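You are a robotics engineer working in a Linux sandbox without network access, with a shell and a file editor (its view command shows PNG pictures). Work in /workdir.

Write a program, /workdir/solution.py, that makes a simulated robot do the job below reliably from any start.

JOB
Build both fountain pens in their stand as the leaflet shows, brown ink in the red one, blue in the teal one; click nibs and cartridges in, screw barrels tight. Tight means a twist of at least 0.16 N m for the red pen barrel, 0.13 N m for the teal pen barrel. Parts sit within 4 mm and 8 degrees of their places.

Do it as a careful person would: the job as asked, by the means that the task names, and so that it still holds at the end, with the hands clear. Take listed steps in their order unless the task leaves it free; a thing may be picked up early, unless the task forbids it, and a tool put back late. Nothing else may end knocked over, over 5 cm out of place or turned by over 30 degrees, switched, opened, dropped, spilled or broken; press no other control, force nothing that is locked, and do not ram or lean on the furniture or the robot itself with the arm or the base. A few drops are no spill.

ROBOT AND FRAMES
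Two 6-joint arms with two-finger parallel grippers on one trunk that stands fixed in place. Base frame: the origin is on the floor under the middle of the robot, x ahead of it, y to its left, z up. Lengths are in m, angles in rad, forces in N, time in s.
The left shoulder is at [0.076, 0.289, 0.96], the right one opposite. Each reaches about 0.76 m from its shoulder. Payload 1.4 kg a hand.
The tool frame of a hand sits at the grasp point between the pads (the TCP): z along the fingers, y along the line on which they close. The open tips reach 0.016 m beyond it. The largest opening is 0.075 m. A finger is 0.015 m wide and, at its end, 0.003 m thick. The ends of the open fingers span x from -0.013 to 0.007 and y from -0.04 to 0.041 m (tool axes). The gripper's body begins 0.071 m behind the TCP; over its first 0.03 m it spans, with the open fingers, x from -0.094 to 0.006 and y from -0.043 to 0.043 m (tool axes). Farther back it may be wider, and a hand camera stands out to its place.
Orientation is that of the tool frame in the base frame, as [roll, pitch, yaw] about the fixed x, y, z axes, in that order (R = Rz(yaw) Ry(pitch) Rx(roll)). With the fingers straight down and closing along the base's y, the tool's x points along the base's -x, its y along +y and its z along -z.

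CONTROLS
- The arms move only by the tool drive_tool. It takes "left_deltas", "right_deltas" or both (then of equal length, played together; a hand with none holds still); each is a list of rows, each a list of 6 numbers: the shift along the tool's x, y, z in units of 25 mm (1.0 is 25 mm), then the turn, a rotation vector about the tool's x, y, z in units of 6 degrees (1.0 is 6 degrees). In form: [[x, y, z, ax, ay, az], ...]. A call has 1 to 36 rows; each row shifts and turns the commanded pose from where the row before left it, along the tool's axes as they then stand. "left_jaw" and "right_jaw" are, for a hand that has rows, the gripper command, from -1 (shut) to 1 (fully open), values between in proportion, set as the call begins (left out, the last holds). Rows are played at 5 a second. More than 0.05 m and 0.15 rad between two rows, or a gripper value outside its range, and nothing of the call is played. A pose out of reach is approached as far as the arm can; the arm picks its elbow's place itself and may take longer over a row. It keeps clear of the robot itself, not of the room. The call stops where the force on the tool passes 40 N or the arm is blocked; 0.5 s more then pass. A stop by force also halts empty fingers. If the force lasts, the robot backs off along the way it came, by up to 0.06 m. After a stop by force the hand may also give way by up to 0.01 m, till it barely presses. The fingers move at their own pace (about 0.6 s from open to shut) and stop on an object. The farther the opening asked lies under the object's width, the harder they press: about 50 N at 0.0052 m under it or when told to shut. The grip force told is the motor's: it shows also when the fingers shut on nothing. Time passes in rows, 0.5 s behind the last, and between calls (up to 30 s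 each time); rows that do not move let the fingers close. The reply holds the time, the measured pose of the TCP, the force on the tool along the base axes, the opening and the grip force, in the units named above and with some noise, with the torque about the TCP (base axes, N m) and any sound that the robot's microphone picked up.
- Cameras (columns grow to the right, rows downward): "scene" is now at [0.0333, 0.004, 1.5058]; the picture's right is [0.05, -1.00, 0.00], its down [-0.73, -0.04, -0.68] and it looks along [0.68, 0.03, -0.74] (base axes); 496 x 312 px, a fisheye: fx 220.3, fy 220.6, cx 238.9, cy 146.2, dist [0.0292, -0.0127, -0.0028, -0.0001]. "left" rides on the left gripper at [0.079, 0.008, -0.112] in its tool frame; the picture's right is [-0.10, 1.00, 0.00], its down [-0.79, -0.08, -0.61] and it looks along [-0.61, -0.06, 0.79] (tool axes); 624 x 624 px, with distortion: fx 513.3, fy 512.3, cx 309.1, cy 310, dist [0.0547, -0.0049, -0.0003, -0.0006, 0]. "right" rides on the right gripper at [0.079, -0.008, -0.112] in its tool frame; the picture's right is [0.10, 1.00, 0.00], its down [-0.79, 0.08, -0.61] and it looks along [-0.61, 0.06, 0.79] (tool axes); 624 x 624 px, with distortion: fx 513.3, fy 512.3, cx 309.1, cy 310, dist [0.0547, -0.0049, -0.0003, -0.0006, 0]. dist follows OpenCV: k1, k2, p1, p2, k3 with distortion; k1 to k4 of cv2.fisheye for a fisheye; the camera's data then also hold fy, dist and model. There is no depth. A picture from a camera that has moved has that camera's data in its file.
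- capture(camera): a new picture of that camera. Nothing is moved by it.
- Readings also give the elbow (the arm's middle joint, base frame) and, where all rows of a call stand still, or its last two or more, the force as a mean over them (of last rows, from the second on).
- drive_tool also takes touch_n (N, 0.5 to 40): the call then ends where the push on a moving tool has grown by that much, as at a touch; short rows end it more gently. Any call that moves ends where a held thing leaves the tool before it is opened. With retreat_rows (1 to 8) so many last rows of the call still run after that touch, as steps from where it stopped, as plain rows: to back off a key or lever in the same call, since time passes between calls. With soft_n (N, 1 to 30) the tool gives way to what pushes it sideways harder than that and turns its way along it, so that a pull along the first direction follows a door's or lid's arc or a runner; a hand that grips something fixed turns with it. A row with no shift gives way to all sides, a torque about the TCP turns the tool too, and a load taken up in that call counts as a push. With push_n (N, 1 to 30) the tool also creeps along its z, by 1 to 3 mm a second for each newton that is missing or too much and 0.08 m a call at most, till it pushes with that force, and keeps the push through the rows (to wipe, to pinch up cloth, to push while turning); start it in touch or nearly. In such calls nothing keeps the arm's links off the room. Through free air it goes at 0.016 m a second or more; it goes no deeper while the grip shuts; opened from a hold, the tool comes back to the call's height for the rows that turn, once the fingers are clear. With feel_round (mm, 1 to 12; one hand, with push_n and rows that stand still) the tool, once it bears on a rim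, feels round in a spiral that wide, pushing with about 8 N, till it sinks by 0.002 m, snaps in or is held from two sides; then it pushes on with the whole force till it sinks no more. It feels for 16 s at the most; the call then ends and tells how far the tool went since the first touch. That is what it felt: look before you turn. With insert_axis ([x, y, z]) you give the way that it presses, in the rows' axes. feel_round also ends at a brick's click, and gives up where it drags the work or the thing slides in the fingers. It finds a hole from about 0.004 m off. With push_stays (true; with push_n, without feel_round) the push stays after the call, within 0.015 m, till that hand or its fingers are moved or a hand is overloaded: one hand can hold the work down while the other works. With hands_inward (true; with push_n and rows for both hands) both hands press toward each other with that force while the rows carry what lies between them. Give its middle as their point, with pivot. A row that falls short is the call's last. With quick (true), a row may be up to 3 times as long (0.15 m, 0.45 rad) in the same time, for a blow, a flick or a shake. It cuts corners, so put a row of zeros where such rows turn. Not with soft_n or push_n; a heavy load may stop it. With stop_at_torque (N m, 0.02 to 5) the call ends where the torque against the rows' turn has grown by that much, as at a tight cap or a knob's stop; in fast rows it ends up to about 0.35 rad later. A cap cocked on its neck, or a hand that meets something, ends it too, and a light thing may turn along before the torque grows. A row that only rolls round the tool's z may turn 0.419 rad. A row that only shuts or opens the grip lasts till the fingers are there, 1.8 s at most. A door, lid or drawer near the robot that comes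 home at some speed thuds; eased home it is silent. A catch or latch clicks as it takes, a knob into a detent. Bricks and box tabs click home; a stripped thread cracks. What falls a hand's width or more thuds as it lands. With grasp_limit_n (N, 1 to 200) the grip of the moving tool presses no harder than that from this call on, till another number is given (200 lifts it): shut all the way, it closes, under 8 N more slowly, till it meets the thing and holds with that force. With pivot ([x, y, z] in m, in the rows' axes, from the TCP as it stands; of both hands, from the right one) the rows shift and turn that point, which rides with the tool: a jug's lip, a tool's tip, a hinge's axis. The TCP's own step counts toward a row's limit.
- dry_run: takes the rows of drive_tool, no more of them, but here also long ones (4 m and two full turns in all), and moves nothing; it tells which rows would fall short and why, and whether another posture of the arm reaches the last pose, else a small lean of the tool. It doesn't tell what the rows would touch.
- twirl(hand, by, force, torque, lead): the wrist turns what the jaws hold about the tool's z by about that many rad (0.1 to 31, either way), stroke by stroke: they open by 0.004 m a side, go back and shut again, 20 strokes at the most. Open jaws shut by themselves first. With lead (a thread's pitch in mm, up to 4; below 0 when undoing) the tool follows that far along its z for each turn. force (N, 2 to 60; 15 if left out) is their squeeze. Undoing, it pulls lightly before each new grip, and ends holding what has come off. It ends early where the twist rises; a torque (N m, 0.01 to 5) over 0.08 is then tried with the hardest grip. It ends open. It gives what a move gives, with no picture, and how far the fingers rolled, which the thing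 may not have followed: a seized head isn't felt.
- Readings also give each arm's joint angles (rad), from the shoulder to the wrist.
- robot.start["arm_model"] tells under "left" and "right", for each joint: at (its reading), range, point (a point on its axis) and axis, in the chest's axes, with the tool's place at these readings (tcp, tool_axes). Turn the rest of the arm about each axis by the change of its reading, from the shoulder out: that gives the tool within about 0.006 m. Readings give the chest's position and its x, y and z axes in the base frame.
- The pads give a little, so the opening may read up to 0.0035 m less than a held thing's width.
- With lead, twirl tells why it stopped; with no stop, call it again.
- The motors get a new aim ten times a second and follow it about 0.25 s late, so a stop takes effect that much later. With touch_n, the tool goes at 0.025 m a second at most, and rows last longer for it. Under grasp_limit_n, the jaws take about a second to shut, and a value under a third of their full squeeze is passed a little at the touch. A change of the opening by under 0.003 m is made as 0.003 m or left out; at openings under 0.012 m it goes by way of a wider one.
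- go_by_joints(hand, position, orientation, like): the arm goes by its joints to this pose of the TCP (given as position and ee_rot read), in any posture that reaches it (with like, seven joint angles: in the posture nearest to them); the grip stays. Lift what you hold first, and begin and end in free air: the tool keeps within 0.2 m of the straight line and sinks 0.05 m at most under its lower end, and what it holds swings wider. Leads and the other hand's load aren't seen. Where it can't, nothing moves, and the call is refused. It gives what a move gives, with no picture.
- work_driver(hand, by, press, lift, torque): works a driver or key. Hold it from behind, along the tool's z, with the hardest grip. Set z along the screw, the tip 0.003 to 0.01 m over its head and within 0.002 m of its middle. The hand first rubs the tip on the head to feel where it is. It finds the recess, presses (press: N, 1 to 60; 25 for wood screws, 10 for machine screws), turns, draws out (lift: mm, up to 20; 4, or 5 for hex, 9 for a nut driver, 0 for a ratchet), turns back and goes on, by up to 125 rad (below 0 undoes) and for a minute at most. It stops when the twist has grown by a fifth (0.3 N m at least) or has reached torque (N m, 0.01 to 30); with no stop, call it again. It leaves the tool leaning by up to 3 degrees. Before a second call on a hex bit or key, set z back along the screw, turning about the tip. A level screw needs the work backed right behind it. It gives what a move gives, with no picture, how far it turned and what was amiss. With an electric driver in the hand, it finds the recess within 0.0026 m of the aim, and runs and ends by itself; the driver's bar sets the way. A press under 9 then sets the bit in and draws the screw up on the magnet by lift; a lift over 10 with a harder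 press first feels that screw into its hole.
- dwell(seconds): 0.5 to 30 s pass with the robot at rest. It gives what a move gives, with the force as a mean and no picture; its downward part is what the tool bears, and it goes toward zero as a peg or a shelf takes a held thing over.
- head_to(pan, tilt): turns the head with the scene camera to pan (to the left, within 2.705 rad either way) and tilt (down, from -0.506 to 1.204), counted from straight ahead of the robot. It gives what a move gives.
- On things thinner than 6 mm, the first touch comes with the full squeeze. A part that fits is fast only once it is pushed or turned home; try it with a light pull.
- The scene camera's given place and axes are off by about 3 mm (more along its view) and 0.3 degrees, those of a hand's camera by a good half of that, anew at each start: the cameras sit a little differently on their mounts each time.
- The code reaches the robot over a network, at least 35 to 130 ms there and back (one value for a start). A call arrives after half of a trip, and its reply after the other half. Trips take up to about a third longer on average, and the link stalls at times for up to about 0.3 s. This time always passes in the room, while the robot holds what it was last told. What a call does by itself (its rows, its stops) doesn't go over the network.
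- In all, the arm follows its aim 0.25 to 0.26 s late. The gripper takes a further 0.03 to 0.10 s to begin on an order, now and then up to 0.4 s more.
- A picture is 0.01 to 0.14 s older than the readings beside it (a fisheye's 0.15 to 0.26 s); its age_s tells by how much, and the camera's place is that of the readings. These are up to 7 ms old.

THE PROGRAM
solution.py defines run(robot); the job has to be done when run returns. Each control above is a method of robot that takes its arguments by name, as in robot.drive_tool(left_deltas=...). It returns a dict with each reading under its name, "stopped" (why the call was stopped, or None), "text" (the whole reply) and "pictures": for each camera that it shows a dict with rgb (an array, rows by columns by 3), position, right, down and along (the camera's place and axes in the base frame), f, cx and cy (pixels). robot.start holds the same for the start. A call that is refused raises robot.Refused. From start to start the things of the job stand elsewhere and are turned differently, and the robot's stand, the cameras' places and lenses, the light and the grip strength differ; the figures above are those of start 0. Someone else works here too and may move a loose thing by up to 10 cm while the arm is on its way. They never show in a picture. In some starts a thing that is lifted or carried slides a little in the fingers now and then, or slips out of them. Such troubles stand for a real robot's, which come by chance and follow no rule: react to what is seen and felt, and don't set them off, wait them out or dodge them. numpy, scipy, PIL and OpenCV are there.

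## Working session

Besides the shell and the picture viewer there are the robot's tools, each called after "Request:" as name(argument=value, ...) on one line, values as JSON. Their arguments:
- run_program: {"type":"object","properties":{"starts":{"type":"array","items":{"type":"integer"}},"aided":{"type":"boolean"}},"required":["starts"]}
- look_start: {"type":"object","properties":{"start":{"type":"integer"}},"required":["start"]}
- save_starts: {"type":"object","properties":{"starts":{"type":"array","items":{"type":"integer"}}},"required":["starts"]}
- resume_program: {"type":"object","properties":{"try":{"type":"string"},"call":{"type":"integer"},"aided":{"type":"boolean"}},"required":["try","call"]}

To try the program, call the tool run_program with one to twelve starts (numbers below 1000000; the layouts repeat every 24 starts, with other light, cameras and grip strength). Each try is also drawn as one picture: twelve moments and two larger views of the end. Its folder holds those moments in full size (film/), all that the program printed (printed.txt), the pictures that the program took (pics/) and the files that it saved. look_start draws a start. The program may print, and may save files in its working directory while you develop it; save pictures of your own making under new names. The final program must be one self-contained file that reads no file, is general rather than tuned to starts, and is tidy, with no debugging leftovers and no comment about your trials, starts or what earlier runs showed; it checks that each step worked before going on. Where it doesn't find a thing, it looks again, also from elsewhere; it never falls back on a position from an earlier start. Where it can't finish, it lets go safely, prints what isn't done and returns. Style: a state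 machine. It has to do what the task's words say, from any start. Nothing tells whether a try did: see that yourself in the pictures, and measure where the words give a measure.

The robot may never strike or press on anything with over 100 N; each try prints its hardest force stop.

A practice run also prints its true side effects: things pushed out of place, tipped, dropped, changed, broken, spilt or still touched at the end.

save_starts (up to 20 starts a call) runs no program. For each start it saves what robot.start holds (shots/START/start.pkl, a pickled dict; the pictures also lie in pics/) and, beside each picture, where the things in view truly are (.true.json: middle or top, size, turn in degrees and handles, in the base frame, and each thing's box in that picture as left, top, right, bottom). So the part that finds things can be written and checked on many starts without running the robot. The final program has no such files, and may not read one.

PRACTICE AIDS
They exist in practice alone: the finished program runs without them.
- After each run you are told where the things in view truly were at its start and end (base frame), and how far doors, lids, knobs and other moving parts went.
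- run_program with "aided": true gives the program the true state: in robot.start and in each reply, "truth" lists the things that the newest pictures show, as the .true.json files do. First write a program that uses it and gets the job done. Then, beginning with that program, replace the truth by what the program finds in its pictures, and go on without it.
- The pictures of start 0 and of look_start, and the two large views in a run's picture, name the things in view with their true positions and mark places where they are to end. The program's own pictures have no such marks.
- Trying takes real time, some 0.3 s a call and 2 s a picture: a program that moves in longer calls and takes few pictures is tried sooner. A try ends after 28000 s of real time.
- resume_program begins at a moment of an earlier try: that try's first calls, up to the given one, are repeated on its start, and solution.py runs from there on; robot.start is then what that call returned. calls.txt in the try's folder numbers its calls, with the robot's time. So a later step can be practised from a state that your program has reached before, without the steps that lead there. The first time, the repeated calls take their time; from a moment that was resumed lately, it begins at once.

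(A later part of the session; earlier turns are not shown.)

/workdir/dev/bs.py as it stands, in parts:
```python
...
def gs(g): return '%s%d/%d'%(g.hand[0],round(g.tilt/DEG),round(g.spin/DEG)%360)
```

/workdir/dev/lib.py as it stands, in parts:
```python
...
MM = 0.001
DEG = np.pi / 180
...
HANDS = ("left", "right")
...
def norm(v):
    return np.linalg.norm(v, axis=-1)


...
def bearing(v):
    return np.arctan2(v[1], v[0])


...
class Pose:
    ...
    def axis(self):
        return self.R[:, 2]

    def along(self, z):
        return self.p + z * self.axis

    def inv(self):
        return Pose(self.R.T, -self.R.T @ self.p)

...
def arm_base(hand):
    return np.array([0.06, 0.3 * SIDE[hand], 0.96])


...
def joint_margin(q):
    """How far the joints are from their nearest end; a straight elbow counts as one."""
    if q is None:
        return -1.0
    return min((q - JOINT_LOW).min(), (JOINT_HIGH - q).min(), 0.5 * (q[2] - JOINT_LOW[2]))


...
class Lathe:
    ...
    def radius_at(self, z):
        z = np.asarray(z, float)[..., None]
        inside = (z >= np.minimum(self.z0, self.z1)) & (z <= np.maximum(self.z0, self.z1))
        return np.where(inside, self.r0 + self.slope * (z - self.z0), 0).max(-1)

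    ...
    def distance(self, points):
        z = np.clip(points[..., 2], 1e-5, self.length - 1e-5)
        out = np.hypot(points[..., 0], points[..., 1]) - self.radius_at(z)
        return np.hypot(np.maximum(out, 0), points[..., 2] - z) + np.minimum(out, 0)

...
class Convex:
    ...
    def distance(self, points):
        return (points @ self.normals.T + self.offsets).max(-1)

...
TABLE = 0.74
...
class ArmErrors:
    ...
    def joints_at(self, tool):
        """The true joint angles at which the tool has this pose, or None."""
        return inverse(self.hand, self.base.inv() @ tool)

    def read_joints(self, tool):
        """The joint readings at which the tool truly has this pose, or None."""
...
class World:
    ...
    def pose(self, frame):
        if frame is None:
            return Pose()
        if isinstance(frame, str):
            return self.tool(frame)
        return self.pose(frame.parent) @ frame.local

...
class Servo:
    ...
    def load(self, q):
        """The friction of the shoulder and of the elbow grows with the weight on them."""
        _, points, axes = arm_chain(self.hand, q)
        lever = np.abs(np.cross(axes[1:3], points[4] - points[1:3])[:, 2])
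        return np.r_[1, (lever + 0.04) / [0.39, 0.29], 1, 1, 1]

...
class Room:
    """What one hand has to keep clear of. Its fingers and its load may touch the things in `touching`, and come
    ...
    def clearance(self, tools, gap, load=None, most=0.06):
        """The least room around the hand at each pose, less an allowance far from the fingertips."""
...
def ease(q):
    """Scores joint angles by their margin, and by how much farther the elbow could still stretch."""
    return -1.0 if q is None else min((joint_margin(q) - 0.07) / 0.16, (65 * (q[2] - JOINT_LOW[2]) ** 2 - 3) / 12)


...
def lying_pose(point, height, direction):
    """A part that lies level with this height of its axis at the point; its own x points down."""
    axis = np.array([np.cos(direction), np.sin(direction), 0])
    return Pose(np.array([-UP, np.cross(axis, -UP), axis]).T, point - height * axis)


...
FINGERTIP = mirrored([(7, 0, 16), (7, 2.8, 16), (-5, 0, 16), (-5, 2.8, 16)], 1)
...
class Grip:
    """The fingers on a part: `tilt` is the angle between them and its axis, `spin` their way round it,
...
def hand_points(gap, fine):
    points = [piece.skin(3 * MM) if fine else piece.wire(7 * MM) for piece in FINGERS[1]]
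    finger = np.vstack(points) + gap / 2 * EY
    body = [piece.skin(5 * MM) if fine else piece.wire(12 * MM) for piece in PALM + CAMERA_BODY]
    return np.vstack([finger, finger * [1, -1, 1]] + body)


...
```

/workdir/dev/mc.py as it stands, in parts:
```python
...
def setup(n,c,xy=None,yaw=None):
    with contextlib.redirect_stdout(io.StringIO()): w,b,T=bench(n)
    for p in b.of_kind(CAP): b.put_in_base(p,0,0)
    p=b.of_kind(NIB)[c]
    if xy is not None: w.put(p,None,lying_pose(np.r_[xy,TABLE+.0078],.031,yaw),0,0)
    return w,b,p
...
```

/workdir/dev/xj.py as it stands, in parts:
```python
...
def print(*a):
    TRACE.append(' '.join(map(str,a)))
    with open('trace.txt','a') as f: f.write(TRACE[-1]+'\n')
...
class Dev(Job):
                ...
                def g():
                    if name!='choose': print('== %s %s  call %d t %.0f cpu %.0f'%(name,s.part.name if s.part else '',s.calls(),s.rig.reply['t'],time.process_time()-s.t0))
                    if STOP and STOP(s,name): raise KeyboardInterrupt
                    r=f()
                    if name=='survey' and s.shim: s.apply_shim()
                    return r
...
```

```bash
cd /workdir/dev; cat src/b2_parts.py src/f2_kinds.py src/i_bench.py; cat mc.py
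```

```text
def cap_shape(colour):
    return Lathe([(0, 0, colour), (7, 0, colour), (8, 1, colour), (8, 53, colour), (8, 60, GOLD),
                  (7.2, 60, GOLD), (5.9, 58.5, GOLD), (5.9, 15, BLACK), (0, 15, BLACK)])


def nib_shape(colour):
    return Lathe([(0, 0, HIDDEN), (3, 6, HIDDEN), (3.6, 21, HIDDEN), (4.8, 21, BLACK), (5.6, 39, BLACK),
                  (7.8, 39, colour), (7.8, 51.5, colour), (5.3, 51.5, colour), (5.3, 62, GOLD), (4, 62, GOLD),
                  (4, 50, GOLD), (0, 50, GOLD)])


def cartridge_shape(colour):
    return Lathe([(0, 0, colour), (2, 0, colour), (2.3, 3.2, colour), (3.5, 4.2, colour), (3.5, 37.5, colour),
                  (3, 38, colour), (0, 38, colour)])


def barrel_shape(colour):
    return Lathe([(0, 40, BLACK), (6, 40, BLACK), (6, 0, BLACK), (8, 0, colour), (8, 40, colour),
                  (6.7, 68, colour), (6.3, 70.5, GOLD), (4.5, 74, GOLD), (0, 74, GOLD)])


SOCKET_X = {RED: 45 * MM, TEAL: -45 * MM}
STAND = Block((160, 75, 32), GREY, [(45, 16, RED), (45, 8.4, BLACK), (-45, 16, TEAL), (-45, 8.4, BLACK)])
HOLDER = Block((190, 60, 46), WOOD, [])
PEG = Lathe([(0, 0, HIDDEN), (5, 0, HIDDEN), (5, 20, HIDDEN), (0, 20, HIDDEN)])
LEAFLET = Convex([(x * MM, y * MM, z * MM) for y in (-210, 210)
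                  for x, z in ((-97, 0), (-97, 4), (54, 265), (97, 0))])


def mirrored(corners, sign):
    return np.array(corners, float) * [MM, sign * MM, MM]


# A finger's pieces lie on the +y side of its pad; the other finger is their mirror image.
FINGER_PIECES = (
    [(7, 0, 16), (7, 2.8, 16), (-5, 0, 16), (-5, 2.8, 16),
     (7.5, 0, -13), (7.5, 8, -13), (-29, 0, -13), (-29, 8, -13)],
    [(7.5, 0, -13), (7.5, 8, -13), (-29, 0, -13), (-29, 8, -13),
     (8, 3, -42), (8, 20, -42), (-61, 3, -42), (-61, 20, -42)],
    [(8, 3, -42), (8, 20, -42), (-61, 3, -42), (-61, 20, -42), (-94, 4, -53), (-94, 24, -53),
     (8, 4, -68), (8, 28, -68), (-94, 4, -68), (-94, 24, -68)],
)
FINGER_OUTLINE = np.array([(-21.4, 0, -5), (-4.8, 0, 15.2), (6.5, 2.1, 17), (6.5, 7.9, -12.6), (6.5, 16, -32)]) * MM
FINGERS = {sign: [Convex(mirrored(piece, sign)) for piece in FINGER_PIECES] for sign in (1, -1)}
PALM = [Convex(box_corners((-94, 9), (-44, 44), (-88, -62)) * MM),
        Convex(box_corners((-92, -15), (-30, 30), (-200, -88)) * MM)]
CAMERA_BODY = [Convex(Pose(rot_y(-38 * DEG), (87, 0, -122)) @ box_corners((-13, 13), (-21, 21), (-13, 13)) * MM),
               Convex(box_corners((-15, 75), (-14, 14), (-128, -114)) * MM)]


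def hand_solids(tool, gap, with_camera=True):
    solids = [(piece, tool @ Pose(p=(0, sign * gap / 2, 0))) for sign in (1, -1) for piece in FINGERS[sign]]
    return solids + [(piece, tool) for piece in PALM + (CAMERA_BODY if with_camera else [])]


def cast_all(solids, eye, rays):
    """Distance, colour and index of the first solid that each ray meets."""
    depth = np.full(len(rays), np.inf)
    colour = np.full(len(rays), UNKNOWN)
    index = np.full(len(rays), -1)
    for i, (shape, pose) in enumerate(solids):
        centre = pose @ shape.centre - eye
        near = np.flatnonzero(centre @ centre - (rays @ centre) ** 2 < shape.bound ** 2)
        if len(near):
            t, c = shape.cast(pose.inv() @ eye, rays[near] @ pose.R)
            first = t < depth[near]
            near = near[first]
            depth[near], colour[near], index[near] = t[first], c[first], i
    return depth, colour, index


# ---------------------------------------------------------------------------------------------
# The parts
# ---------------------------------------------------------------------------------------------


class Kind:
    """A kind of part. Heights are in mm: `seat` on its base; over that, `entry` where it first meets the
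    base, `lowered` where the fingers let it go, and `loose` where it then rests. On the part itself, the
    fingertips come down to `reach`, or take it at `waist` if it lies. `slot` is its place in a holder."""

    def __init__(self, name, shape, slot=None, **heights):
        self.name, self.shape = name, shape
        self.slot = slot and Pose(p=np.array(slot) * MM)
        self.seat, self.entry, self.lowered, self.loose, self.reach, self.waist = (
            heights[key] * MM for key in ("seat", "entry", "lowered", "loose", "reach", "waist"))


CAP = Kind("cap", cap_shape, (25, 0, 24), seat=8, entry=24, lowered=3, loose=0, reach=33, waist=49)
NIB = Kind("nib section", nib_shape, seat=21, entry=39, lowered=9, loose=1.3, reach=43, waist=46)
INK = Kind("cartridge", cartridge_shape, (-25, 0, 34), seat=51, entry=11, lowered=2, loose=5, reach=18, waist=29)
BARREL = Kind("barrel", barrel_shape, (75, 0, 46), seat=51, entry=38, lowered=4, loose=3, reach=24, waist=34)
COLOUR_NAMES = {RED: "red", TEAL: "teal", BROWN: "brown", BLUE: "blue"}
INK_FOR = {RED: BROWN, TEAL: BLUE}


class Part(Thing):
    def __init__(self, kind, colour, base):
        super().__init__(f"{COLOUR_NAMES[colour]} {kind.name}", kind.shape(colour), colour)
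        self.kind, self.base = kind, base
        self.seat = Pose(p=(SOCKET_X[colour] if kind is CAP else 0, 0, kind.seat))
        self.cap = self if kind is CAP else base.cap
        self.holder = None
        self.clicked = self.tight = self.done = False
        self.troubles = self.presses = self.turned = 0

    @property
    def held(self):
        return self.parent in HANDS

    def place(self, world, rise=0.0):
        """Its pose in the room once it is in, or this far above that."""
        return world.pose(self.base) @ self.seat.shifted(rise * UP)

    def offset(self, world):
        """Where its foot is against where it belongs."""
        return self.place(world).inv() @ world.pose(self).p

    def has_entered(self, world):
        offset = self.offset(world)
        return offset[2] < self.kind.entry - 2.2 * MM and norm(offset[:2]) < 5 * MM

    def in_mouth(self, world):
        """A cartridge is gripped by the nib section as soon as its neck is in."""
        offset = self.offset(world)
        return self.kind is INK and offset[2] < self.kind.entry + MM and norm(offset[:2]) < 1.5 * MM
# ---------------------------------------------------------------------------------------------
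# The things on the table
# ---------------------------------------------------------------------------------------------


class Bench:
    """The stand, the holders and the parts, and how they are found."""

    def __init__(self, world):
        self.world = world
        self.stand = Thing("stand", STAND)
        self.holders = [Thing("holder", HOLDER), Thing("holder", HOLDER)]
        self.parts = []
        for pen in (RED, TEAL):
            base = self.stand
            for kind in (CAP, NIB, INK, BARREL):
                self.parts.append(Part(kind, INK_FOR[pen] if kind is INK else pen, base))
                base = base if kind is INK else self.parts[-1]
        self.overview = None

    def of_kind(self, kind):
        return [part for part in self.parts if part.kind is kind]

    def survey(self, view):
        """Finds the big things in a picture of the head's camera; False if one is missing."""
        world, eye = self.world, self.world.eye(view)
        solids, found = [], []
        for shape, pattern, least in ((LEAFLET, LEAFLET_PATTERN, 0.55), (STAND, STAND_PATTERN, 1.0),
                                      (HOLDER, HOLDER_PATTERN, 0.58), (HOLDER, HOLDER_PATTERN, 0.58)):
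            score, pose = pattern.spot(view, eye, solids)
            if score < least:
                return False
            solids.append((shape, pose))
            found.append(pose)
        first = self.stand.local is None
        poses = found[1:2] + (self.stock(view, found[2:]) if first else self.match_holders(found[2:]))
        world.scenery = solids[:1]
        for thing, pose in zip([self.stand] + self.holders, poses):
            world.put(thing, None, pose, 1.5 * DEG * UP, 5 * MM * LEVEL)
        if first:
            for holder in self.holders:
                world.put(Thing("peg", PEG), holder, BARREL.slot, 0, 0)
            for part in self.parts:
                if part.holder:
                    self.put_in_slot(part, part.holder)
        self.overview = view
        return True

    def stock(self, view, poses):
        """Tells which way round the holders stand and which parts each one has; gives their poses."""
        def fits(part, pose):
            nearby = [(pose @ part.kind.slot).shifted(shift) for shift in np.mgrid[-2:3, -4:5, :1].reshape(3, -1).T * 3 * MM]
            return likeness(view, self.world.eye(view), part.shape, nearby, HOLDER.height - part.kind.slot.p[2] + 3 * MM).max()

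        def best_order(parts, poses):
            return max((sum(map(fits, order, poses)), i, order) for i, order in enumerate((parts, parts[::-1])))

        ways = itertools.product(*[(pose, pose @ Pose(rot_z(np.pi))) for pose in poses])
        poses = max(ways, key=lambda way: sum(best_order(self.of_kind(kind), way)[0] for kind in (CAP, BARREL)))
        for kind in (CAP, INK, BARREL):
            for part, holder in zip(best_order(self.of_kind(kind), poses)[2], self.holders):
                part.holder = holder
        return list(poses)

    def match_holders(self, poses):
        """The poses in the order of the holders, each the way round that it was before."""
        poses = min((poses, poses[::-1]), key=lambda order: sum(norm(pose.p - holder.local.p)
                                                                for pose, holder in zip(order, self.holders)))
        return [pose if pose.R[:, 0] @ holder.local.R[:, 0] > 0 else pose @ Pose(rot_z(np.pi))
                for pose, holder in zip(poses, self.holders)]

    def put_in_slot(self, part, holder):
        self.world.put(part, holder, part.kind.slot, 1 * DEG * LEVEL, 0.4 * MM, 10 * MM)

    def put_in_base(self, part, rise, doubt):
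        self.world.put(part, part.base, part.seat.shifted(rise * UP), 1.5 * DEG * LEVEL,
                       0.3 * MM * LEVEL + doubt * UP, min(part.kind.entry, 30 * MM) / 2)

    def find_lying(self, view, part):
        """Looks in a picture for a part that lies about."""
        score, pose = spot_lying(self.world, view, part)
        if score < 0.2:
            return False
        if view.fisheye:
            self.world.put(part, None, pose, [DEG, DEG, 8 * DEG], 5 * MM * LEVEL + 0.3 * MM * UP, part.shape.centre[2])
            return True
        return self.world.adopt(view, part, pose, [DEG, DEG, 10 * DEG], 10 * MM * LEVEL + 0.3 * MM * UP)

    def find_standing(self, view, part):
        """Looks in a hand's picture for a part in its base or in its holder."""
        for holder in [None] + (self.holders if part.holder else []):
            if holder:
                self.put_in_slot(part, holder)
            else:
                self.put_in_base(part, part.kind.loose, 4 * MM)
            if self.world.refit(view, part):
                return True
            self.world.forget(part)
        return False

    def footprint(self):
        """The corners of the big things; what lies between them is surely table."""
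        solids = [(thing.shape, self.world.pose(thing)) for thing in [self.stand] + self.holders] + self.world.scenery
        return np.vstack([pose @ shape.corners for shape, pose in solids])

    def search_spots(self):
        spots = table_grid(0.14)
        return spots[Convex(self.footprint()).distance(spots + MM * UP) < 0.13]

    def free_spots(self, room, hand):
        """Points of the table that are this far from all things: between them or, where the head sees table,
        before them. Those that are handiest for a hand come first."""
        world, view, corners, spots = self.world, self.overview, self.footprint(), table_grid(0.025)
        solids = [(thing.shape, world.pose(thing)) for thing in world.things if thing.parent not in HANDS] + world.scenery
        free = np.min([shape.distance(pose.inv() @ (spots + 2 * MM * UP)) for shape, pose in solids], 0) > room
        around = view.pixels(view.given.inv() @ (spots[:, None] + circle(np.zeros(3), 0.05, 0.03)[0]))
        pale = bilinear(view.colour_map(PALE, 1), around).min(1) > 0.4
        between, before = (Convex(np.vstack([corners, corners - ahead * EX])).distance(spots + MM * UP) < 0 for ahead in (0, 0.13))
        spots = spots[free & (between | before & pale)]
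        return spots[np.argsort(unhandiness(spots, hand))[:45]]


def table_grid(step):
    return np.mgrid[0.2:0.8:step, -0.49:0.5:step, :1].reshape(3, -1).T + TABLE * UP
"""mc.py make | mc.py part nparts [file]: nibs moved at random; which get a grip"""
import os; os.environ['OMP_NUM_THREADS']='1'
from bs import *
import sys,time,pickle,io,contextlib
def setup(n,c,xy=None,yaw=None):
    with contextlib.redirect_stdout(io.StringIO()): w,b,T=bench(n)
    for p in b.of_kind(CAP): b.put_in_base(p,0,0)
    p=b.of_kind(NIB)[c]
    if xy is not None: w.put(p,None,lying_pose(np.r_[xy,TABLE+.0078],.031,yaw),0,0)
    return w,b,p
if __name__=='__main__':
  if sys.argv[1]=='make':
    rng=np.random.default_rng(0); C=[(19,0,(.711,-.147),259*DEG),(16,0,(.7,-.152),116*DEG),(13,0,None,None),(23,0,None,None),(16,0,None,None),(19,0,None,None)]
    for n in range(24):
        for c in(0,1):
            w,b,p=setup(n,c); k=0
            if p.local is None: continue
            mid=w.pose(p).along(.031)[:2]; leaf=w.scenery[0][1].p
            for _ in range(200):
                a=rng.uniform(0,6.3); xy=mid+rng.uniform(.045,.1)*np.array([np.cos(a),np.sin(a)]); yaw=rng.uniform(0,6.3); P=lying_pose(np.r_[xy,TABLE+.0078],.031,yaw); ce,ra=p.shape.balls()
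                so=[(t.shape,w.pose(t)) for t in w.things if t is not p]+w.scenery
                if min((s.distance(q.inv()@(P@ce))-ra).min() for s,q in so)>.012 and abs(xy[1]-leaf[1])<.26 and leaf[0]-.41<xy[0]<leaf[0]+.04:
                    C.append((n,c,xy,yaw)); k+=1
                    if k==3: break
    pickle.dump(C,open('mc.pkl','wb')); print(len(C))
  else:
    C=pickle.load(open(sys.argv[3] if len(sys.argv)>3 else 'mc.pkl','rb'))
    for i,c in list(enumerate(C))[int(sys.argv[1])::int(sys.argv[2])]:
        w,b,p=setup(*c); t=time.time(); g=moving_grips(w,p); P=w.pose(p); m=P.along(.031); r=min(norm((m-arm_base(h))*LEVEL) for h in HANDS)
        so=[(t.name[:4],t.shape,w.pose(t)) for t in w.things if t is not p]+[('leaf',*w.scenery[0])]; ce,ra=p.shape.balls(); d=sorted((round((s.distance(q.inv()@(P@ce))-ra).min()/MM),k) for k,s,q in so if k in('hold','stan','leaf'))[:2]
        print(i,c[0],c[1],(m[:2]/MM).round(),round(bearing(P.axis)/DEG),'r%.0f'%(r/MM),d,'%s sk%d %.2f'%(gs(g[0]),g[0].skew/DEG,rate_grips(w,p,g[:1],[P],.04)[0]+abs(g[0].skew)+.8*abs(np.sin(g[0].spin))+20*abs(g[0].height-p.kind.waist)) if g else 'NONE','%.1fs'%(time.time()-t),flush=True)
```

View /workdir/dev/m.png

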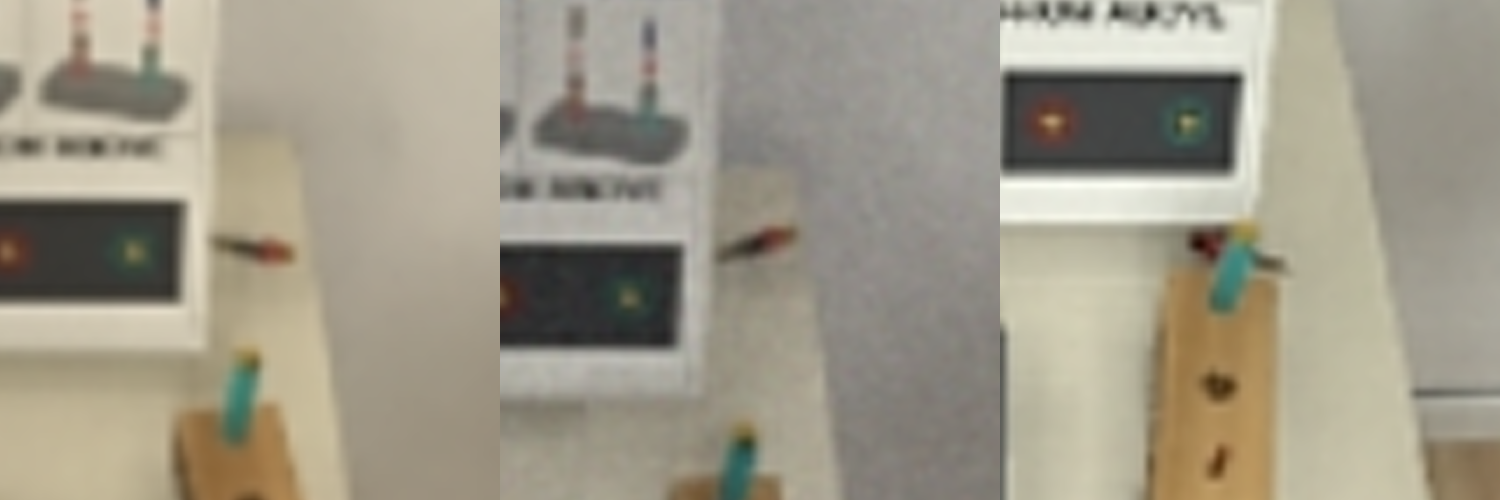

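```bash
cd /workdir/dev; cat bs.py; python3 - <<'E'
import json,glob
for n in (13,19,16,23):
    f=glob.glob(f'/workdir/shots/{n}/**/*scene*.true.json',recursive=True)[0]
    T=json.load(open(f))
    T=T if isinstance(T,list) else T.get('things',T)
    for t in T:
        s=json.dumps(t)
        if 'leaf' in s or 'nib' in s or 'holder' in s.lower()[:40]: print(n,s[:230])
E
```

```text
from sim import *
def tn(p): return {'cap':'%s desk pen cap','nib section':'%s nib section','cartridge':'%s ink cartridge','barrel':'%s pen barrel'}[p.kind.name]%COLOUR_NAMES[p.colour]
def bench(n,flip=0):
    T=truth(n); w=World(MOUNTS)
    for h in HANDS: w.joints_read(h,parked(h))
    b=Bench(w)
    def pose(n,extra=0): t=T[n]; return Pose(rot_z((t['yaw']+extra)*DEG),t['centre'][:2]+[TABLE])
    w.put(b.stand,None,pose('pen stand',180),0,0)
    if 'pen leaflet' in T: w.scenery.append((LEAFLET,pose('pen leaflet',90)))
    for ho,k,cs in zip(b.holders,'LR',((RED,BLUE),(TEAL,BROWN))):
        if 'pen part holder'+k not in T: T['pen part holder'+k]={'centre':[.45,.25 if k=='L' else -.2,0],'yaw':0}; print('no holder',k)
        w.put(ho,None,pose('pen part holder'+k),0,0); w.put(Thing('peg',PEG),ho,BARREL.slot,0,0)
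        for p in b.parts:
            if p.kind is not NIB and p.colour in cs: p.holder=ho; b.put_in_slot(p,ho)
    for p in b.of_kind(NIB):
        t=T.get(tn(p))
        if t: w.put(p,None,lying_pose(np.r_[t['centre'][:2],TABLE+.0078],.031,(t['yaw']+(180 if p.colour==TEAL else 90+180*flip))*DEG),0,0)
    return w,b,T
def gs(g): return '%s%d/%d'%(g.hand[0],round(g.tilt/DEG),round(g.spin/DEG)%360)
13 {"name": "red nib section", "centre": [0.635, -0.209, 0.748], "size": [0.016, 0.016, 0.062], "yaw": -7.0, "tilt": 90, "foot_top_z": [0.737, 0.759]}
13 {"name": "teal nib section", "centre": [0.542, 0.049, 0.748], "size": [0.016, 0.016, 0.062], "yaw": 98.0, "tilt": 90, "foot_top_z": [0.74, 0.756]}
13 {"name": "pen part holder", "centre": [0.523, -0.216, 0.772], "size": [0.19, 0.06, 0.065], "yaw": 7.0, "tilt": 0, "foot_top_z": [0.74, 0.805], "box": [214, 65, 252, 109]}
13 {"name": "pen part holder", "centre": [0.525, 0.178, 0.772], "size": [0.19, 0.06, 0.065], "yaw": -20.0, "tilt": 0, "foot_top_z": [0.74, 0.805], "box": [128, 97, 152, 145]}
19 {"name": "red nib section", "centre": [0.625, -0.132, 0.748], "size": [0.016, 0.016, 0.062], "yaw": -178.0, "tilt": 90, "foot_top_z": [0.74, 0.756]}
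19 {"name": "teal nib section", "centre": [0.584, 0.066, 0.748], "size": [0.016, 0.016, 0.062], "yaw": 67.0, "tilt": 90, "foot_top_z": [0.74, 0.756]}
19 {"name": "pen part holder", "centre": [0.459, -0.125, 0.772], "size": [0.19, 0.06, 0.065], "yaw": 6.0, "tilt": 0, "foot_top_z": [0.74, 0.805], "box": [300, 162, 320, 214]}
19 {"name": "pen part holder", "centre": [0.499, 0.315, 0.772], "size": [0.19, 0.06, 0.065], "yaw": 11.0, "tilt": 0, "foot_top_z": [0.74, 0.805], "box": [193, 132, 217, 177]}
19 {"name": "pen leaflet", "centre": [0.724, 0.1, 0.873], "size": [0.42, 0.193, 0.265], "yaw": -90.0, "tilt": 0, "foot_top_z": [0.74, 1.005], "box": [217, 67, 329, 155]}
16 {"name": "red nib section", "centre": [0.641, -0.152, 0.748], "size": [0.016, 0.016, 0.062], "yaw": -109.0, "tilt": 90, "foot_top_z": [0.738, 0.757]}
16 {"name": "teal nib section", "centre": [0.521, 0.169, 0.748], "size": [0.016, 0.016, 0.062], "yaw": 38.0, "tilt": 90, "foot_top_z": [0.74, 0.756]}
16 {"name": "pen part holder", "centre": [0.398, -0.12, 0.772], "size": [0.19, 0.06, 0.065], "yaw": 4.0, "tilt": 0, "foot_top_z": [0.74, 0.805], "box": [322, 192, 362, 248]}
16 {"name": "pen part holder", "centre": [0.425, 0.29, 0.772], "size": [0.19, 0.06, 0.065], "yaw": -15.0, "tilt": 0, "foot_top_z": [0.74, 0.805], "box": [235, 135, 273, 173]}
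16 {"name": "pen leaflet", "centre": [0.674, 0.1, 0.873], "size": [0.42, 0.193, 0.265], "yaw": -90.0, "tilt": 0, "foot_top_z": [0.74, 1.005], "box": [276, 67, 398, 188]}
23 {"name": "red nib section", "centre": [0.503, -0.199, 0.748], "size": [0.016, 0.016, 0.062], "yaw": -20.0, "tilt": 90, "foot_top_z": [0.738, 0.757]}
23 {"name": "teal nib section", "centre": [0.355, 0.133, 0.748], "size": [0.016, 0.016, 0.062], "yaw": 173.0, "tilt": 90, "foot_top_z": [0.74, 0.756], "box": [155, 149, 160, 165]}
23 {"name": "pen part holder", "centre": [0.373, -0.164, 0.772], "size": [0.19, 0.06, 0.065], "yaw": -8.0, "tilt": 0, "foot_top_z": [0.74, 0.805], "box": [216, 93, 245, 146]}
23 {"name": "pen part holder", "centre": [0.396, 0.241, 0.772], "size": [0.19, 0.06, 0.065], "yaw": 1.0, "tilt": 0, "foot_top_z": [0.74, 0.805], "box": [114, 130, 145, 185]}
23 {"name": "pen leaflet", "centre": [0.624, 0.0, 0.873], "size": [0.42, 0.193, 0.265], "yaw": -90.0, "tilt": 0, "foot_top_z": [0.74, 1.005], "box": [89, 20, 226, 124]}
```

```bash
cd /workdir/dev; cat src/a_geom.py | sed -n 95,190p; cat src/g_find.py
```

```text
    def __init__(self, R=None, p=(0, 0, 0)):
        self.R = np.eye(3) if R is None else np.array(R, float)
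        self.p = np.array(p, float)

    def __matmul__(self, other):
        if isinstance(other, Pose):
            return Pose(self.R @ other.R, self.R @ other.p + self.p)
        return np.asarray(other, float) @ self.R.T + self.p

    @property
    def axis(self):
        return self.R[:, 2]

    def along(self, z):
        return self.p + z * self.axis

    def inv(self):
        return Pose(self.R.T, -self.R.T @ self.p)

    def shifted(self, v):
        return Pose(self.R, self.p + v)

    def turned(self, R, about):
        return Pose(R @ self.R, about + R @ (self.p - about))

    def toward(self, other, share):
        turn = rot_vec(share * vec_of(self.R.T @ other.R))
        return Pose(self.R @ turn, self.p + share * (other.p - self.p))


def tool_axes(heading, tilt, lean=0.0):
    """Fingers down with the camera behind them, then tilted to point along the heading."""
    return rot_z(heading) @ rot_x(lean) @ rot_y(np.pi - tilt)


def arm_base(hand):
    return np.array([0.06, 0.3 * SIDE[hand], 0.96])


def arm_chain(hand, q):
    """The tool's pose, and a point and the axis of each joint."""
    s = SIDE[hand]
    R = rot_z(-s * q[0])
    shoulder = arm_base(hand) + 0.02 * R[:, 0]
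    pitch = R[:, 1]
    R = R @ rot_y(q[1])
    elbow = shoulder + UPPER_ARM * R[:, 2]
    R = R @ rot_y(q[2] - np.pi / 2)
    knuckle = elbow + R @ FOREARM
    R = R @ rot_y(q[3])
    wrist = knuckle + WRIST_LINK * R[:, 0]
    sway = s * R[:, 2]
    R = R @ rot_z(s * (q[4] - np.pi / 2)) @ rot_x(-s * q[5]) @ rot_y(np.pi / 2)
    points = np.array([arm_base(hand), shoulder, elbow, knuckle, wrist, wrist])
    axes = np.array([-s * UP, pitch, pitch, pitch, sway, -s * R[:, 2]])
    return Pose(R, wrist + R @ WRIST_TO_TCP), points, axes


def forward(hand, q):
    return arm_chain(hand, q)[0]


def jacobian(hand, q, point):
    """Speed of a point that rides on the tool, and the tool's spin, for each joint."""
    _, points, axes = arm_chain(hand, q)
    return np.vstack([np.cross(axes, point - points).T, axes.T])


def inverse(hand, pose):
    """Joint angles for a tool pose, or None if it is too far away."""
    s = SIDE[hand]
    wrist = pose.p - pose.R @ WRIST_TO_TCP - arm_base(hand)
    yaw = bearing(wrist)
    M = rot_z(-yaw) @ pose.R @ rot_y(-np.pi / 2)
    sway = np.arcsin(np.clip(M[1, 0], -1, 1))
    pitch = np.arctan2(-M[2, 0], M[0, 0])
    N = rot_z(-sway) @ rot_y(-pitch) @ M
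    roll = np.arctan2(N[2, 1], N[1, 1])
    r = np.hypot(wrist[0], wrist[1]) - 0.02 - WRIST_LINK * np.cos(pitch)
    z = wrist[2] + WRIST_LINK * np.sin(pitch)
    a, b, d = UPPER_ARM, norm(FOREARM), np.hypot(r, z)
    if not 0.1 < d < a + b - 1e-4:
        return None
    q1 = np.pi / 2 - np.arctan2(z, r) - np.arccos((a * a + d * d - b * b) / (2 * a * d))
    q2 = np.pi - np.arccos((a * a + b * b - d * d) / (2 * a * b)) + np.arctan2(FOREARM[2], FOREARM[0])
    return np.array([-s * yaw, q1, q2, pitch - q1 - q2 + np.pi / 2, np.pi / 2 + s * sway, -s * roll])


def joint_margin(q):
    """How far the joints are from their nearest end; a straight elbow counts as one."""
    if q is None:
        return -1.0
    return min((q - JOINT_LOW).min(), (JOINT_HIGH - q).min(), 0.5 * (q[2] - JOINT_LOW[2]))


# ---------------------------------------------------------------------------------------------
# Finding things
# ---------------------------------------------------------------------------------------------


class Pattern:
    """How a big thing shows: flat outlines with these colours inside, and marks of (points, colour)."""

    def __init__(self, outlines, colours, marks=(), yaws=range(0, 360, 10)):
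        self.anchor = outlines[0].mean(0)
        self.colours, self.marks, self.yaws = colours, marks, np.array(yaws) * DEG
        points, outward = [], []
        for outline in outlines:
            normal = np.cross(outline[1] - outline[0], outline[2] - outline[1])
            for a, b in zip(outline, np.roll(outline, -1, 0)):
                count = int(norm(b - a) / 0.03) + 1
                points.append(a + np.outer((np.arange(count) + 0.5) / count, b - a))
                outward.append(np.tile(unit(np.cross(b - a, normal)), (count, 1)))
        self.points, self.outward = np.vstack(points), np.vstack(outward)

    def scores(self, view, eye, places, reach):
        """Rates rows of (x, y of the anchor, yaw); the outlines are probed this far to both sides."""
        def shown(points, colour_map):
            turned = (points - self.anchor) @ [1, 1j, 0] * np.exp(1j * places[:, 2:]) + places[:, :2] @ [[1], [1j]]
            heights = np.broadcast_to(TABLE + points[:, 2], turned.shape)
            return bilinear(colour_map, view.pixels(eye.inv() @ np.dstack([turned.real, turned.imag, heights])))

        inner = view.likely[self.colours].sum(0)
        score = shown(self.points - reach * self.outward, inner).mean(1)
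        score -= shown(self.points + reach * self.outward, 1 + inner - view.likely[PALE]).mean(1) / 2
        for points, colour in self.marks:
            score += 0.5 * shown(points, view.colour_map(colour, 1)).mean(1)
        return score

    def spot(self, view, eye, solids):
        """The likeliest pose that none of the solids hides, and its score."""
        grid = np.mgrid[0.15:1.0:0.009, -0.6:0.6:0.009, :1].reshape(3, -1).T + (TABLE + self.anchor[2]) * UP
        uv = view.pixels(eye.inv() @ grid)
        grid = grid[view.inside(uv) & (bilinear(view.likely[self.colours].sum(0), uv) > 0.4)]
        grid = grid[np.isinf(cast_all(solids, eye.p, unit(grid - eye.p))[0])]
        if not len(grid):
            return 0.0, None
        tries = np.vstack([grid * [1, 1, 0] + yaw * UP for yaw in self.yaws])
        scores = np.concatenate([self.scores(view, eye, some, 0.014) for some in np.array_split(tries, len(self.yaws))])
        found = []
        for _ in range(4):
            place = tries[scores.argmax()]
            found.append(self.fitted(view, eye, self.pose_at(place)))
            scores[norm(tries[:, :2] - place[:2]) < 0.06] = -1
        return max(found, key=lambda pair: pair[0])

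    def pose_at(self, place):
        R = rot_z(place[2])
        return Pose(R, np.r_[place[:2], TABLE] - R @ (self.anchor * [1, 1, 0]))

    def fitted(self, view, eye, pose):
        place = np.r_[(pose @ self.anchor)[:2], bearing(pose.R[:, 0])]
        steps = np.mgrid[-3:4, -3:4, -3:4].reshape(3, -1).T * [MM, MM, 0.7 * DEG]
        for size, reach in ((4, 0.010), (2, 0.006), (1, 0.004)):
            tries = place + size * steps
            place = tries[self.scores(view, eye, tries, reach).argmax()]
        return self.scores(view, eye, place[None], 0.009)[0], self.pose_at(place)


class BlockPattern(Pattern):
    """A block is first sought by its outline at half its height, then fitted by the patch of the table that it hides."""

    def __init__(self, block, *looks):
        super().__init__([np.c_[block.size[:2] / 2 * [(1, 1), (-1, 1), (-1, -1), (1, -1)], [block.height / 2] * 4]], *looks)
        self.corners = np.maximum(block.corners, [-1, -1, 3 * MM])

    def fitted(self, view, eye, pose):
        seen_from = pose.inv() @ eye.p
        hidden = seen_from + (self.corners - seen_from) * seen_from[2] / (seen_from[2] - self.corners[:, 2:])
        return Pattern([hidden[ConvexHull(hidden[:, :2]).vertices]], self.colours, self.marks).fitted(view, eye, pose)


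def on_leaflet(*corners):
    """From mm to the right of the page's middle and up from its foot."""
    return np.array([(-96.5 + 0.5 * up, -right, 0.866 * up) for right, up in corners]) * MM


STAND_PATTERN = BlockPattern(STAND, [GREY, BLACK],
                             [(circle([x, 0, STAND.height], 0.012, 0.01)[0], colour) for colour, x in SOCKET_X.items()])
HOLDER_PATTERN = BlockPattern(HOLDER, [WOOD, BROWN, GOLD], (), range(0, 180, 10))
LEAFLET_PATTERN = Pattern([on_leaflet((52, 39), (52, 102), (190, 102), (190, 39)),
                           on_leaflet((-89, 33), (-70, 70), (30, 57), (13, 20)),
                           on_leaflet((-201, 186), (-187, 214), (-109, 205), (-124, 175))],
                          [GREY, BLACK], yaws=range(-80, 81, 4))


def lying_pose(point, height, direction):
    """A part that lies level with this height of its axis at the point; its own x points down."""
    axis = np.array([np.cos(direction), np.sin(direction), 0])
    return Pose(np.array([-UP, np.cross(axis, -UP), axis]).T, point - height * axis)


def likeness(view, eye, shape, poses, lowest=4 * MM):
    """For each pose, how much more the part's colours show on it, from this height up, than beside it."""
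    z = np.linspace(lowest, shape.length - 2 * MM, 14)
    radius, colours = shape.radius_at(z), shape.colour_at(z)
    axes = np.array([pose.axis for pose in poses])[:, None]
    on = np.array([pose.p for pose in poses])[:, None] + z[:, None] * axes
    across = unit(np.cross(on - eye.p, axes))
    front = np.cross(across, axes) * radius[:, None]
    pixel = norm(on - eye.p)[..., None] / view.focal[0]
    beside = across * (radius[:, None] + np.maximum(3 * MM, 1.6 * pixel))

    def shown(points):
        uv = view.pixels(eye.inv() @ points)
        dark = (colours == BLACK) | (colours == HIDDEN)
        return view.shows(np.where(dark, BLACK, colours), uv) + dark * view.shows(np.full(len(z), GREY), uv)

    return (shown(on + front) - (shown(on + beside) + shown(on - beside)) / 2).mean(1)


def spot_lying(world, view, part):
    """The likeliest pose of a part that lies on the table or on a block, and its likeness."""
    eye, shape = world.eye(view), part.shape
    mask = (view.likely[part.colour] > 0.4).astype(np.uint8)
    count, _, stats, middles = cv2.connectedComponentsWithStats(mask)
    solids = [(solid, pose) for solid, pose in world.solids(view.camera) if solid is not shape]
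    z = np.linspace(0, shape.length, 63)
    height = z[shape.colour_at(z) == part.colour].mean()
    best = (0.0, None)
    for i in 1 + np.argsort(-stats[1:, cv2.CC_STAT_AREA])[:25]:
        ray = eye.R @ view.rays(middles[i])[0]
        depth, colour, index = (a[0] for a in cast_all(solids, eye.p, ray[None]))
        if ray[2] > -0.1 or colour == part.colour or colour == HIDDEN:
            continue
        levels = [TABLE] + ([TABLE + solids[index][0].height] if index >= 0 and colour in (WOOD, GREY) else [])
        for level in levels:
            distance = (level + shape.radius - eye.p[2]) / ray[2]
            area = stats[i, cv2.CC_STAT_AREA] * (distance / view.focal[0]) ** 2
            if distance > depth + 0.02 or norm(eye.p + distance * ray - part.cap.place(world).p) > 0.5:
                continue
            if not 0.08 < area / shape.area_of(part.colour) < 5:
                continue
            poses = [lying_pose(eye.p + distance * ray, height + shift, direction)
                     for direction in np.arange(0, 360, 5) * DEG for shift in np.array([-6, -3, 0, 3, 6]) * MM]
            scores = likeness(view, eye, shape, poses)
            if scores.max() > best[0]:
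                best = (scores.max(), poses[scores.argmax()])
    return best
```

```bash
cd /workdir/dev; cat > t20.py <<'E'
import os; os.environ['OMP_NUM_THREADS']='1'
from mc import *
C=pickle.load(open('mc.pkl','rb'))
def lg(hand,shape,tilt,lean,height,skew):
    spin = lean + (np.pi if tilt < 0 else 0)
    tool = Grip(hand, tilt, spin, height).tool(lying_pose(np.zeros(3), 0, 0))
    radius = shape.radius_at(np.array([height]))[0]
    tips = FINGERTIP + [0, radius, 0]
    lowest = (tool @ np.vstack([tips, tips * [1, -1, 1]]))[:, 2].min()
    pad = max(2 * MM, (lowest + shape.radius - 0.7 * MM) / tool.axis[2])
    return Grip(hand, tilt, spin, height, pad, skew)
for i in map(int,sys.argv[1:]):
    w,b,p=setup(*C[i]); P=w.pose(p); m=P.along(.031); hand=min(HANDS,key=lambda h:norm(m-arm_base(h)))
    room=Room(w,hand,[p],without_other_arm=True,floor=TABLE); arm=room.arm
    print(i,C[i][0],(m[:2]/MM).round(),round(bearing(P.axis)/DEG))
    for sk in (0,15,30,45,60):
      res=[]
      for s in {sk,-sk}:
        gap=2*(.0078+.006*np.sin(sk*DEG))/np.cos(sk*DEG)+10*MM
        G=[lg(hand,p.shape,t*DEG,l*DEG,h*MM,s*DEG) for t in np.outer([1,-1],np.arange(30,151,10)).ravel() for l in (0,8,-8,16,-16,24,-24) for h in (34,46,56)]
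        E=np.array([min(ease(arm.read_joints(g.tool(P,bk))) if joint_margin(arm.joints_at(g.tool(P,bk)))>0 else -1 for bk in (0,.04)) for g in G])
        G=[g for g,e in zip(G,E) if e>-.2]; E=E[E>-.2]
        if not G: continue
        cl=room.clearance([g.tool(P,bk) for g in G for bk in (0,.025,.05)],gap,[],.03).reshape(-1,3).min(1)
        res+=[(min(e,c/.01),e,c,g) for e,c,g in zip(E,cl,G)]
      res.sort(key=lambda r:-r[0])
      print('   skew',sk,' | '.join('%s h%d s%d pad%.0f e%.2f c%.1f'%(gs(g),g.height/MM,g.skew/DEG,g.pad/MM,e,c/MM) for _,e,c,g in res[:2]))
E
python3 t20.py 0 1 2 3 67 86 102 103
```

```text
0 19 [ 711. -147.] -101
   skew 0 r-50/204 h56 s0 pad16 e0.79 c17.1 | r-50/204 h46 s0 pad18 e0.63 c14.4
   skew 15 r-50/204 h56 s-14 pad16 e1.74 c15.5 | r-50/204 h46 s-14 pad18 e1.66 c8.4
   skew 30 r-40/188 h46 s-29 pad16 e1.50 c8.2 | r-40/188 h56 s-29 pad15 e1.59 c7.9
   skew 45 r-40/180 h56 s-45 pad13 e1.71 c9.8 | r-40/172 h46 s-45 pad16 e1.19 c8.2
   skew 60 r-40/172 h46 s-59 pad16 e1.91 c8.2 | r-40/172 h56 s-59 pad15 e2.00 c7.9
1 16 [ 700. -152.] 116
   skew 0 
   skew 15 r-60/156 h34 s14 pad15 e0.62 c-12.7 | r-60/156 h46 s14 pad17 e0.84 c-23.3
   skew 30 r140/336 h46 s-29 pad20 e0.66 c4.3 | r140/336 h56 s-29 pad18 e0.97 c3.3
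   skew 45 r140/344 h34 s-45 pad16 e1.09 c3.5 | r-60/156 h34 s45 pad15 e0.38 c3.5
   skew 60 r-50/156 h34 s59 pad16 e1.74 c2.3 | r-40/156 h34 s59 pad18 e2.72 c-2.6
2 13 [ 635. -209.] 83
   skew 0 r80/336 h56 s0 pad13 e-0.08 c-7.5 | r-120/172 h46 s0 pad12 e0.32 c-8.8
   skew 15 r90/336 h56 s-14 pad12 e-0.18 c-5.4 | r100/344 h56 s-14 pad12 e0.04 c-9.2
   skew 30 r100/336 h56 s-29 pad13 e0.71 c-3.9 | r-40/164 h56 s29 pad16 e1.40 c-7.3
   skew 45 r110/336 h56 s-45 pad14 e1.69 c-9.9 | r130/24 h34 s-45 pad16 e0.91 c-11.0
   skew 60 r110/336 h56 s-59 pad14 e0.28 c-7.4 | r110/344 h56 s-59 pad13 e-0.10 c-9.9
3 23 [ 503. -199.] 70
   skew 0 r130/8 h34 s0 pad14 e3.72 c10.7 | r120/8 h34 s0 pad13 e3.30 c8.9
   skew 15 r130/8 h34 s14 pad14 e2.73 c9.4 | r120/8 h34 s14 pad13 e2.57 c8.4
   skew 30 r130/24 h46 s-29 pad18 e4.24 c4.1 | r-70/188 h34 s29 pad12 e0.78 c4.0
   skew 45 r120/24 h34 s-45 pad15 e4.21 c5.0 | r-100/156 h34 s45 pad13 e4.38 c4.0
   skew 60 r110/24 h46 s-59 pad15 e3.87 c4.5 | r110/24 h34 s-59 pad14 e3.94 c2.5
67 10 [ 704. -205.] 32
   skew 0 r140/8 h34 s0 pad15 e1.45 c6.6 | r140/16 h34 s0 pad16 e0.73 c5.7
   skew 15 r140/16 h46 s-14 pad18 e1.67 c6.4 | r140/16 h34 s-14 pad16 e2.00 c5.7
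   skew 30 r130/24 h34 s-29 pad16 e1.32 c13.3 | r130/16 h34 s-29 pad15 e1.21 c6.7
   skew 45 r140/336 h46 s45 pad20 e0.55 c4.3 | r-110/156 h34 s45 pad13 e0.42 c10.6
   skew 60 r120/24 h34 s-59 pad15 e0.79 c-12.3 | r130/24 h34 s-59 pad16 e2.12 c-15.6
86 13 [ 718. -249.] -10
   skew 0 r130/24 h46 s0 pad18 e0.64 c-8.2 | r130/16 h46 s0 pad16 e0.06 c-9.0
   skew 15 r140/24 h46 s14 pad20 e1.63 c4.3 | r140/16 h56 s14 pad16 e1.21 c3.7
   skew 30 r140/24 h34 s29 pad18 e0.59 c3.3 | r140/16 h46 s29 pad18 e0.33 c4.8
   skew 45 r140/8 h34 s45 pad15 e-0.15 c-1.2 | r140/0 h34 s45 pad13 e1.08 c-3.1
   skew 60 r140/352 h34 s59 pad15 e0.57 c-4.5 | r140/344 h34 s59 pad16 e1.75 c-4.9
102 16 [ 685. -137.] -153
   skew 0 r-50/164 h56 s0 pad15 e1.54 c15.6 | r-50/156 h56 s0 pad16 e1.18 c17.1
   skew 15 r-50/156 h46 s-14 pad18 e1.97 c17.0 | r-50/156 h56 s-14 pad16 e2.23 c17.0
   skew 30 r-60/156 h56 s-29 pad15 e1.59 c12.7 | r-60/156 h46 s-29 pad17 e1.23 c12.6
   skew 45 r-40/188 h46 s45 pad16 e1.04 c8.2 | r-40/188 h56 s45 pad15 e1.48 c7.9
   skew 60 r80/24 h56 s59 pad13 e1.43 c12.9 | r70/24 h46 s59 pad15 e1.46 c7.7
103 16 [ 688. -156.] -57
   skew 0 r110/24 h34 s0 pad14 e0.05 c5.2 | r120/24 h46 s0 pad17 e0.79 c-7.1
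   skew 15 r120/24 h56 s14 pad15 e1.13 c10.0 | r120/24 h46 s14 pad17 e1.33 c8.7
   skew 30 r120/24 h46 s29 pad17 e1.25 c14.8 | r130/24 h56 s29 pad16 e2.13 c10.4
   skew 45 r130/16 h56 s45 pad15 e1.60 c15.1 | r130/24 h56 s45 pad16 e1.99 c14.6
   skew 60 r130/16 h46 s59 pad16 e1.50 c16.5 | r130/24 h46 s59 pad18 e1.66 c14.8
```

```bash
cd /workdir/dev; cat > t21.py <<'E'
import os; os.environ['OMP_NUM_THREADS']='1'
from mc import *
C=pickle.load(open('mc.pkl','rb'))
def lg(hand,shape,tilt,lean,height,skew):
    spin = lean + (np.pi if tilt < 0 else 0)
    tool = Grip(hand, tilt, spin, height).tool(lying_pose(np.zeros(3), 0, 0))
    radius = shape.radius_at(np.array([height]))[0]
    tips = FINGERTIP + [0, radius, 0]
    lowest = (tool @ np.vstack([tips, tips * [1, -1, 1]]))[:, 2].min()
    pad = max(2 * MM, (lowest + shape.radius - 0.7 * MM) / tool.axis[2])
    return Grip(hand, tilt, spin, height, pad, skew)
rng=np.random.default_rng(0)
for i in map(int,sys.argv[2:]):
    w,b,p=setup(*C[i]); P=w.pose(p); m=P.along(.031); hand=min(HANDS,key=lambda h:norm(m-arm_base(h)))
    room=Room(w,hand,[p],without_other_arm=True,floor=TABLE); arm=room.arm
    print(i,C[i][0],(m[:2]/MM).round(),round(bearing(P.axis)/DEG))
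    def gap(g): return 2*(p.shape.radius_at(np.array([g.height]))[0]+.006*abs(np.sin(g.skew)))/np.cos(g.skew)+float(sys.argv[1])*MM
    def ev(x,sg):
        g=lg(hand,p.shape,sg*x[0]*DEG,x[1]*DEG,x[2]*MM,x[3]*DEG)
        if any(joint_margin(arm.joints_at(g.tool(P,bk)))<=0 for bk in (0,.04)): return -9,0,0,g
        e=min(ease(arm.read_joints(g.tool(P,bk))) for bk in (0,.04))
        if e<0: return -5+e,e,0,g
        c=room.clearance([g.tool(P,bk) for bk in (0,.025,.05)],gap(g),[],.03).min()
        return c/.01-max(0,.2-e),e,c,g
    lo,hi=np.array([30,-26,24,-50]),np.array([150,26,58,50])
    for sg in (1,-1):
        X=rng.uniform(lo,hi,(600,4)); 
        for it in range(4):
            R=[ev(x,sg) for x in X]; o=np.argsort([-r[0] for r in R])[:12]; best=R[o[0]]
            X=np.vstack([X[o],np.clip(X[o].repeat(10,0)+rng.normal(0,1,(120,4))*(hi-lo)*.1/(it+1),lo,hi)])
        _,e,c,g=best
        if _<-4: continue
        al=room.solids; per=[]
        for t in w.things+['leaf']:
            w2=Room(w,hand,[x for x in w.things],without_other_arm=True,floor=TABLE)
            sh,po=(t.shape,w.pose(t)) if t!='leaf' else w.scenery[0]
            if t is p: continue
            pts=g.tool(P)@hand_points(gap(g),True); d=sh.distance(po.inv()@pts)
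            if d.min()<.012: per.append('%s %.1f@%s'%(getattr(t,'name',t),d.min()/MM,(hand_points(gap(g),True)[d.argmin()]/MM).round()))
        print('   %s h%d s%d pad%.0f gap%.0f e%.2f c%.1f'%(gs(g),g.height/MM,g.skew/DEG,g.pad/MM,gap(g)/MM,e,c/MM),per)
E
time python3 t21.py 10 1 2 86
```

```text
1 16 [ 700. -152.] 116
   r136/336 h40 s-28 pad19 gap34 e0.18 c13.1 []
   r-61/154 h24 s35 pad15 gap31 e0.73 c13.5 []
2 13 [ 635. -209.] 83
   r144/346 h26 s5 pad17 gap21 e0.72 c-6.1 ['holder -10.8@[-19.  18. -11.]', 'peg 9.0@[-40.  23. -23.]', 'teal barrel 2.0@[-92.  15. -52.]']
   r-43/162 h55 s22 pad16 gap26 e0.28 c-7.0 ['holder -9.3@[-23. -21. -13.]', 'peg 7.1@[-48. -25. -30.]', 'teal barrel -2.5@[-81. -17. -49.]']
86 13 [ 718. -249.] -10
   r137/24 h38 s23 pad17 gap27 e0.48 c6.8 ['leaf 7.6@[ 7. 16. 16.]']
   r-105/205 h31 s-49 pad13 gap40 e0.50 c-19.6 ['holder -7.4@[-94.  44. -69.]', 'peg 4.2@[-72.  44. -88.]', 'teal barrel -5.8@[ -59.   30. -140.]', 'leaf -22.5@[-33. -30. -17.]']
real	0m8.118s
user	0m7.596s
sys	0m0.094s
```

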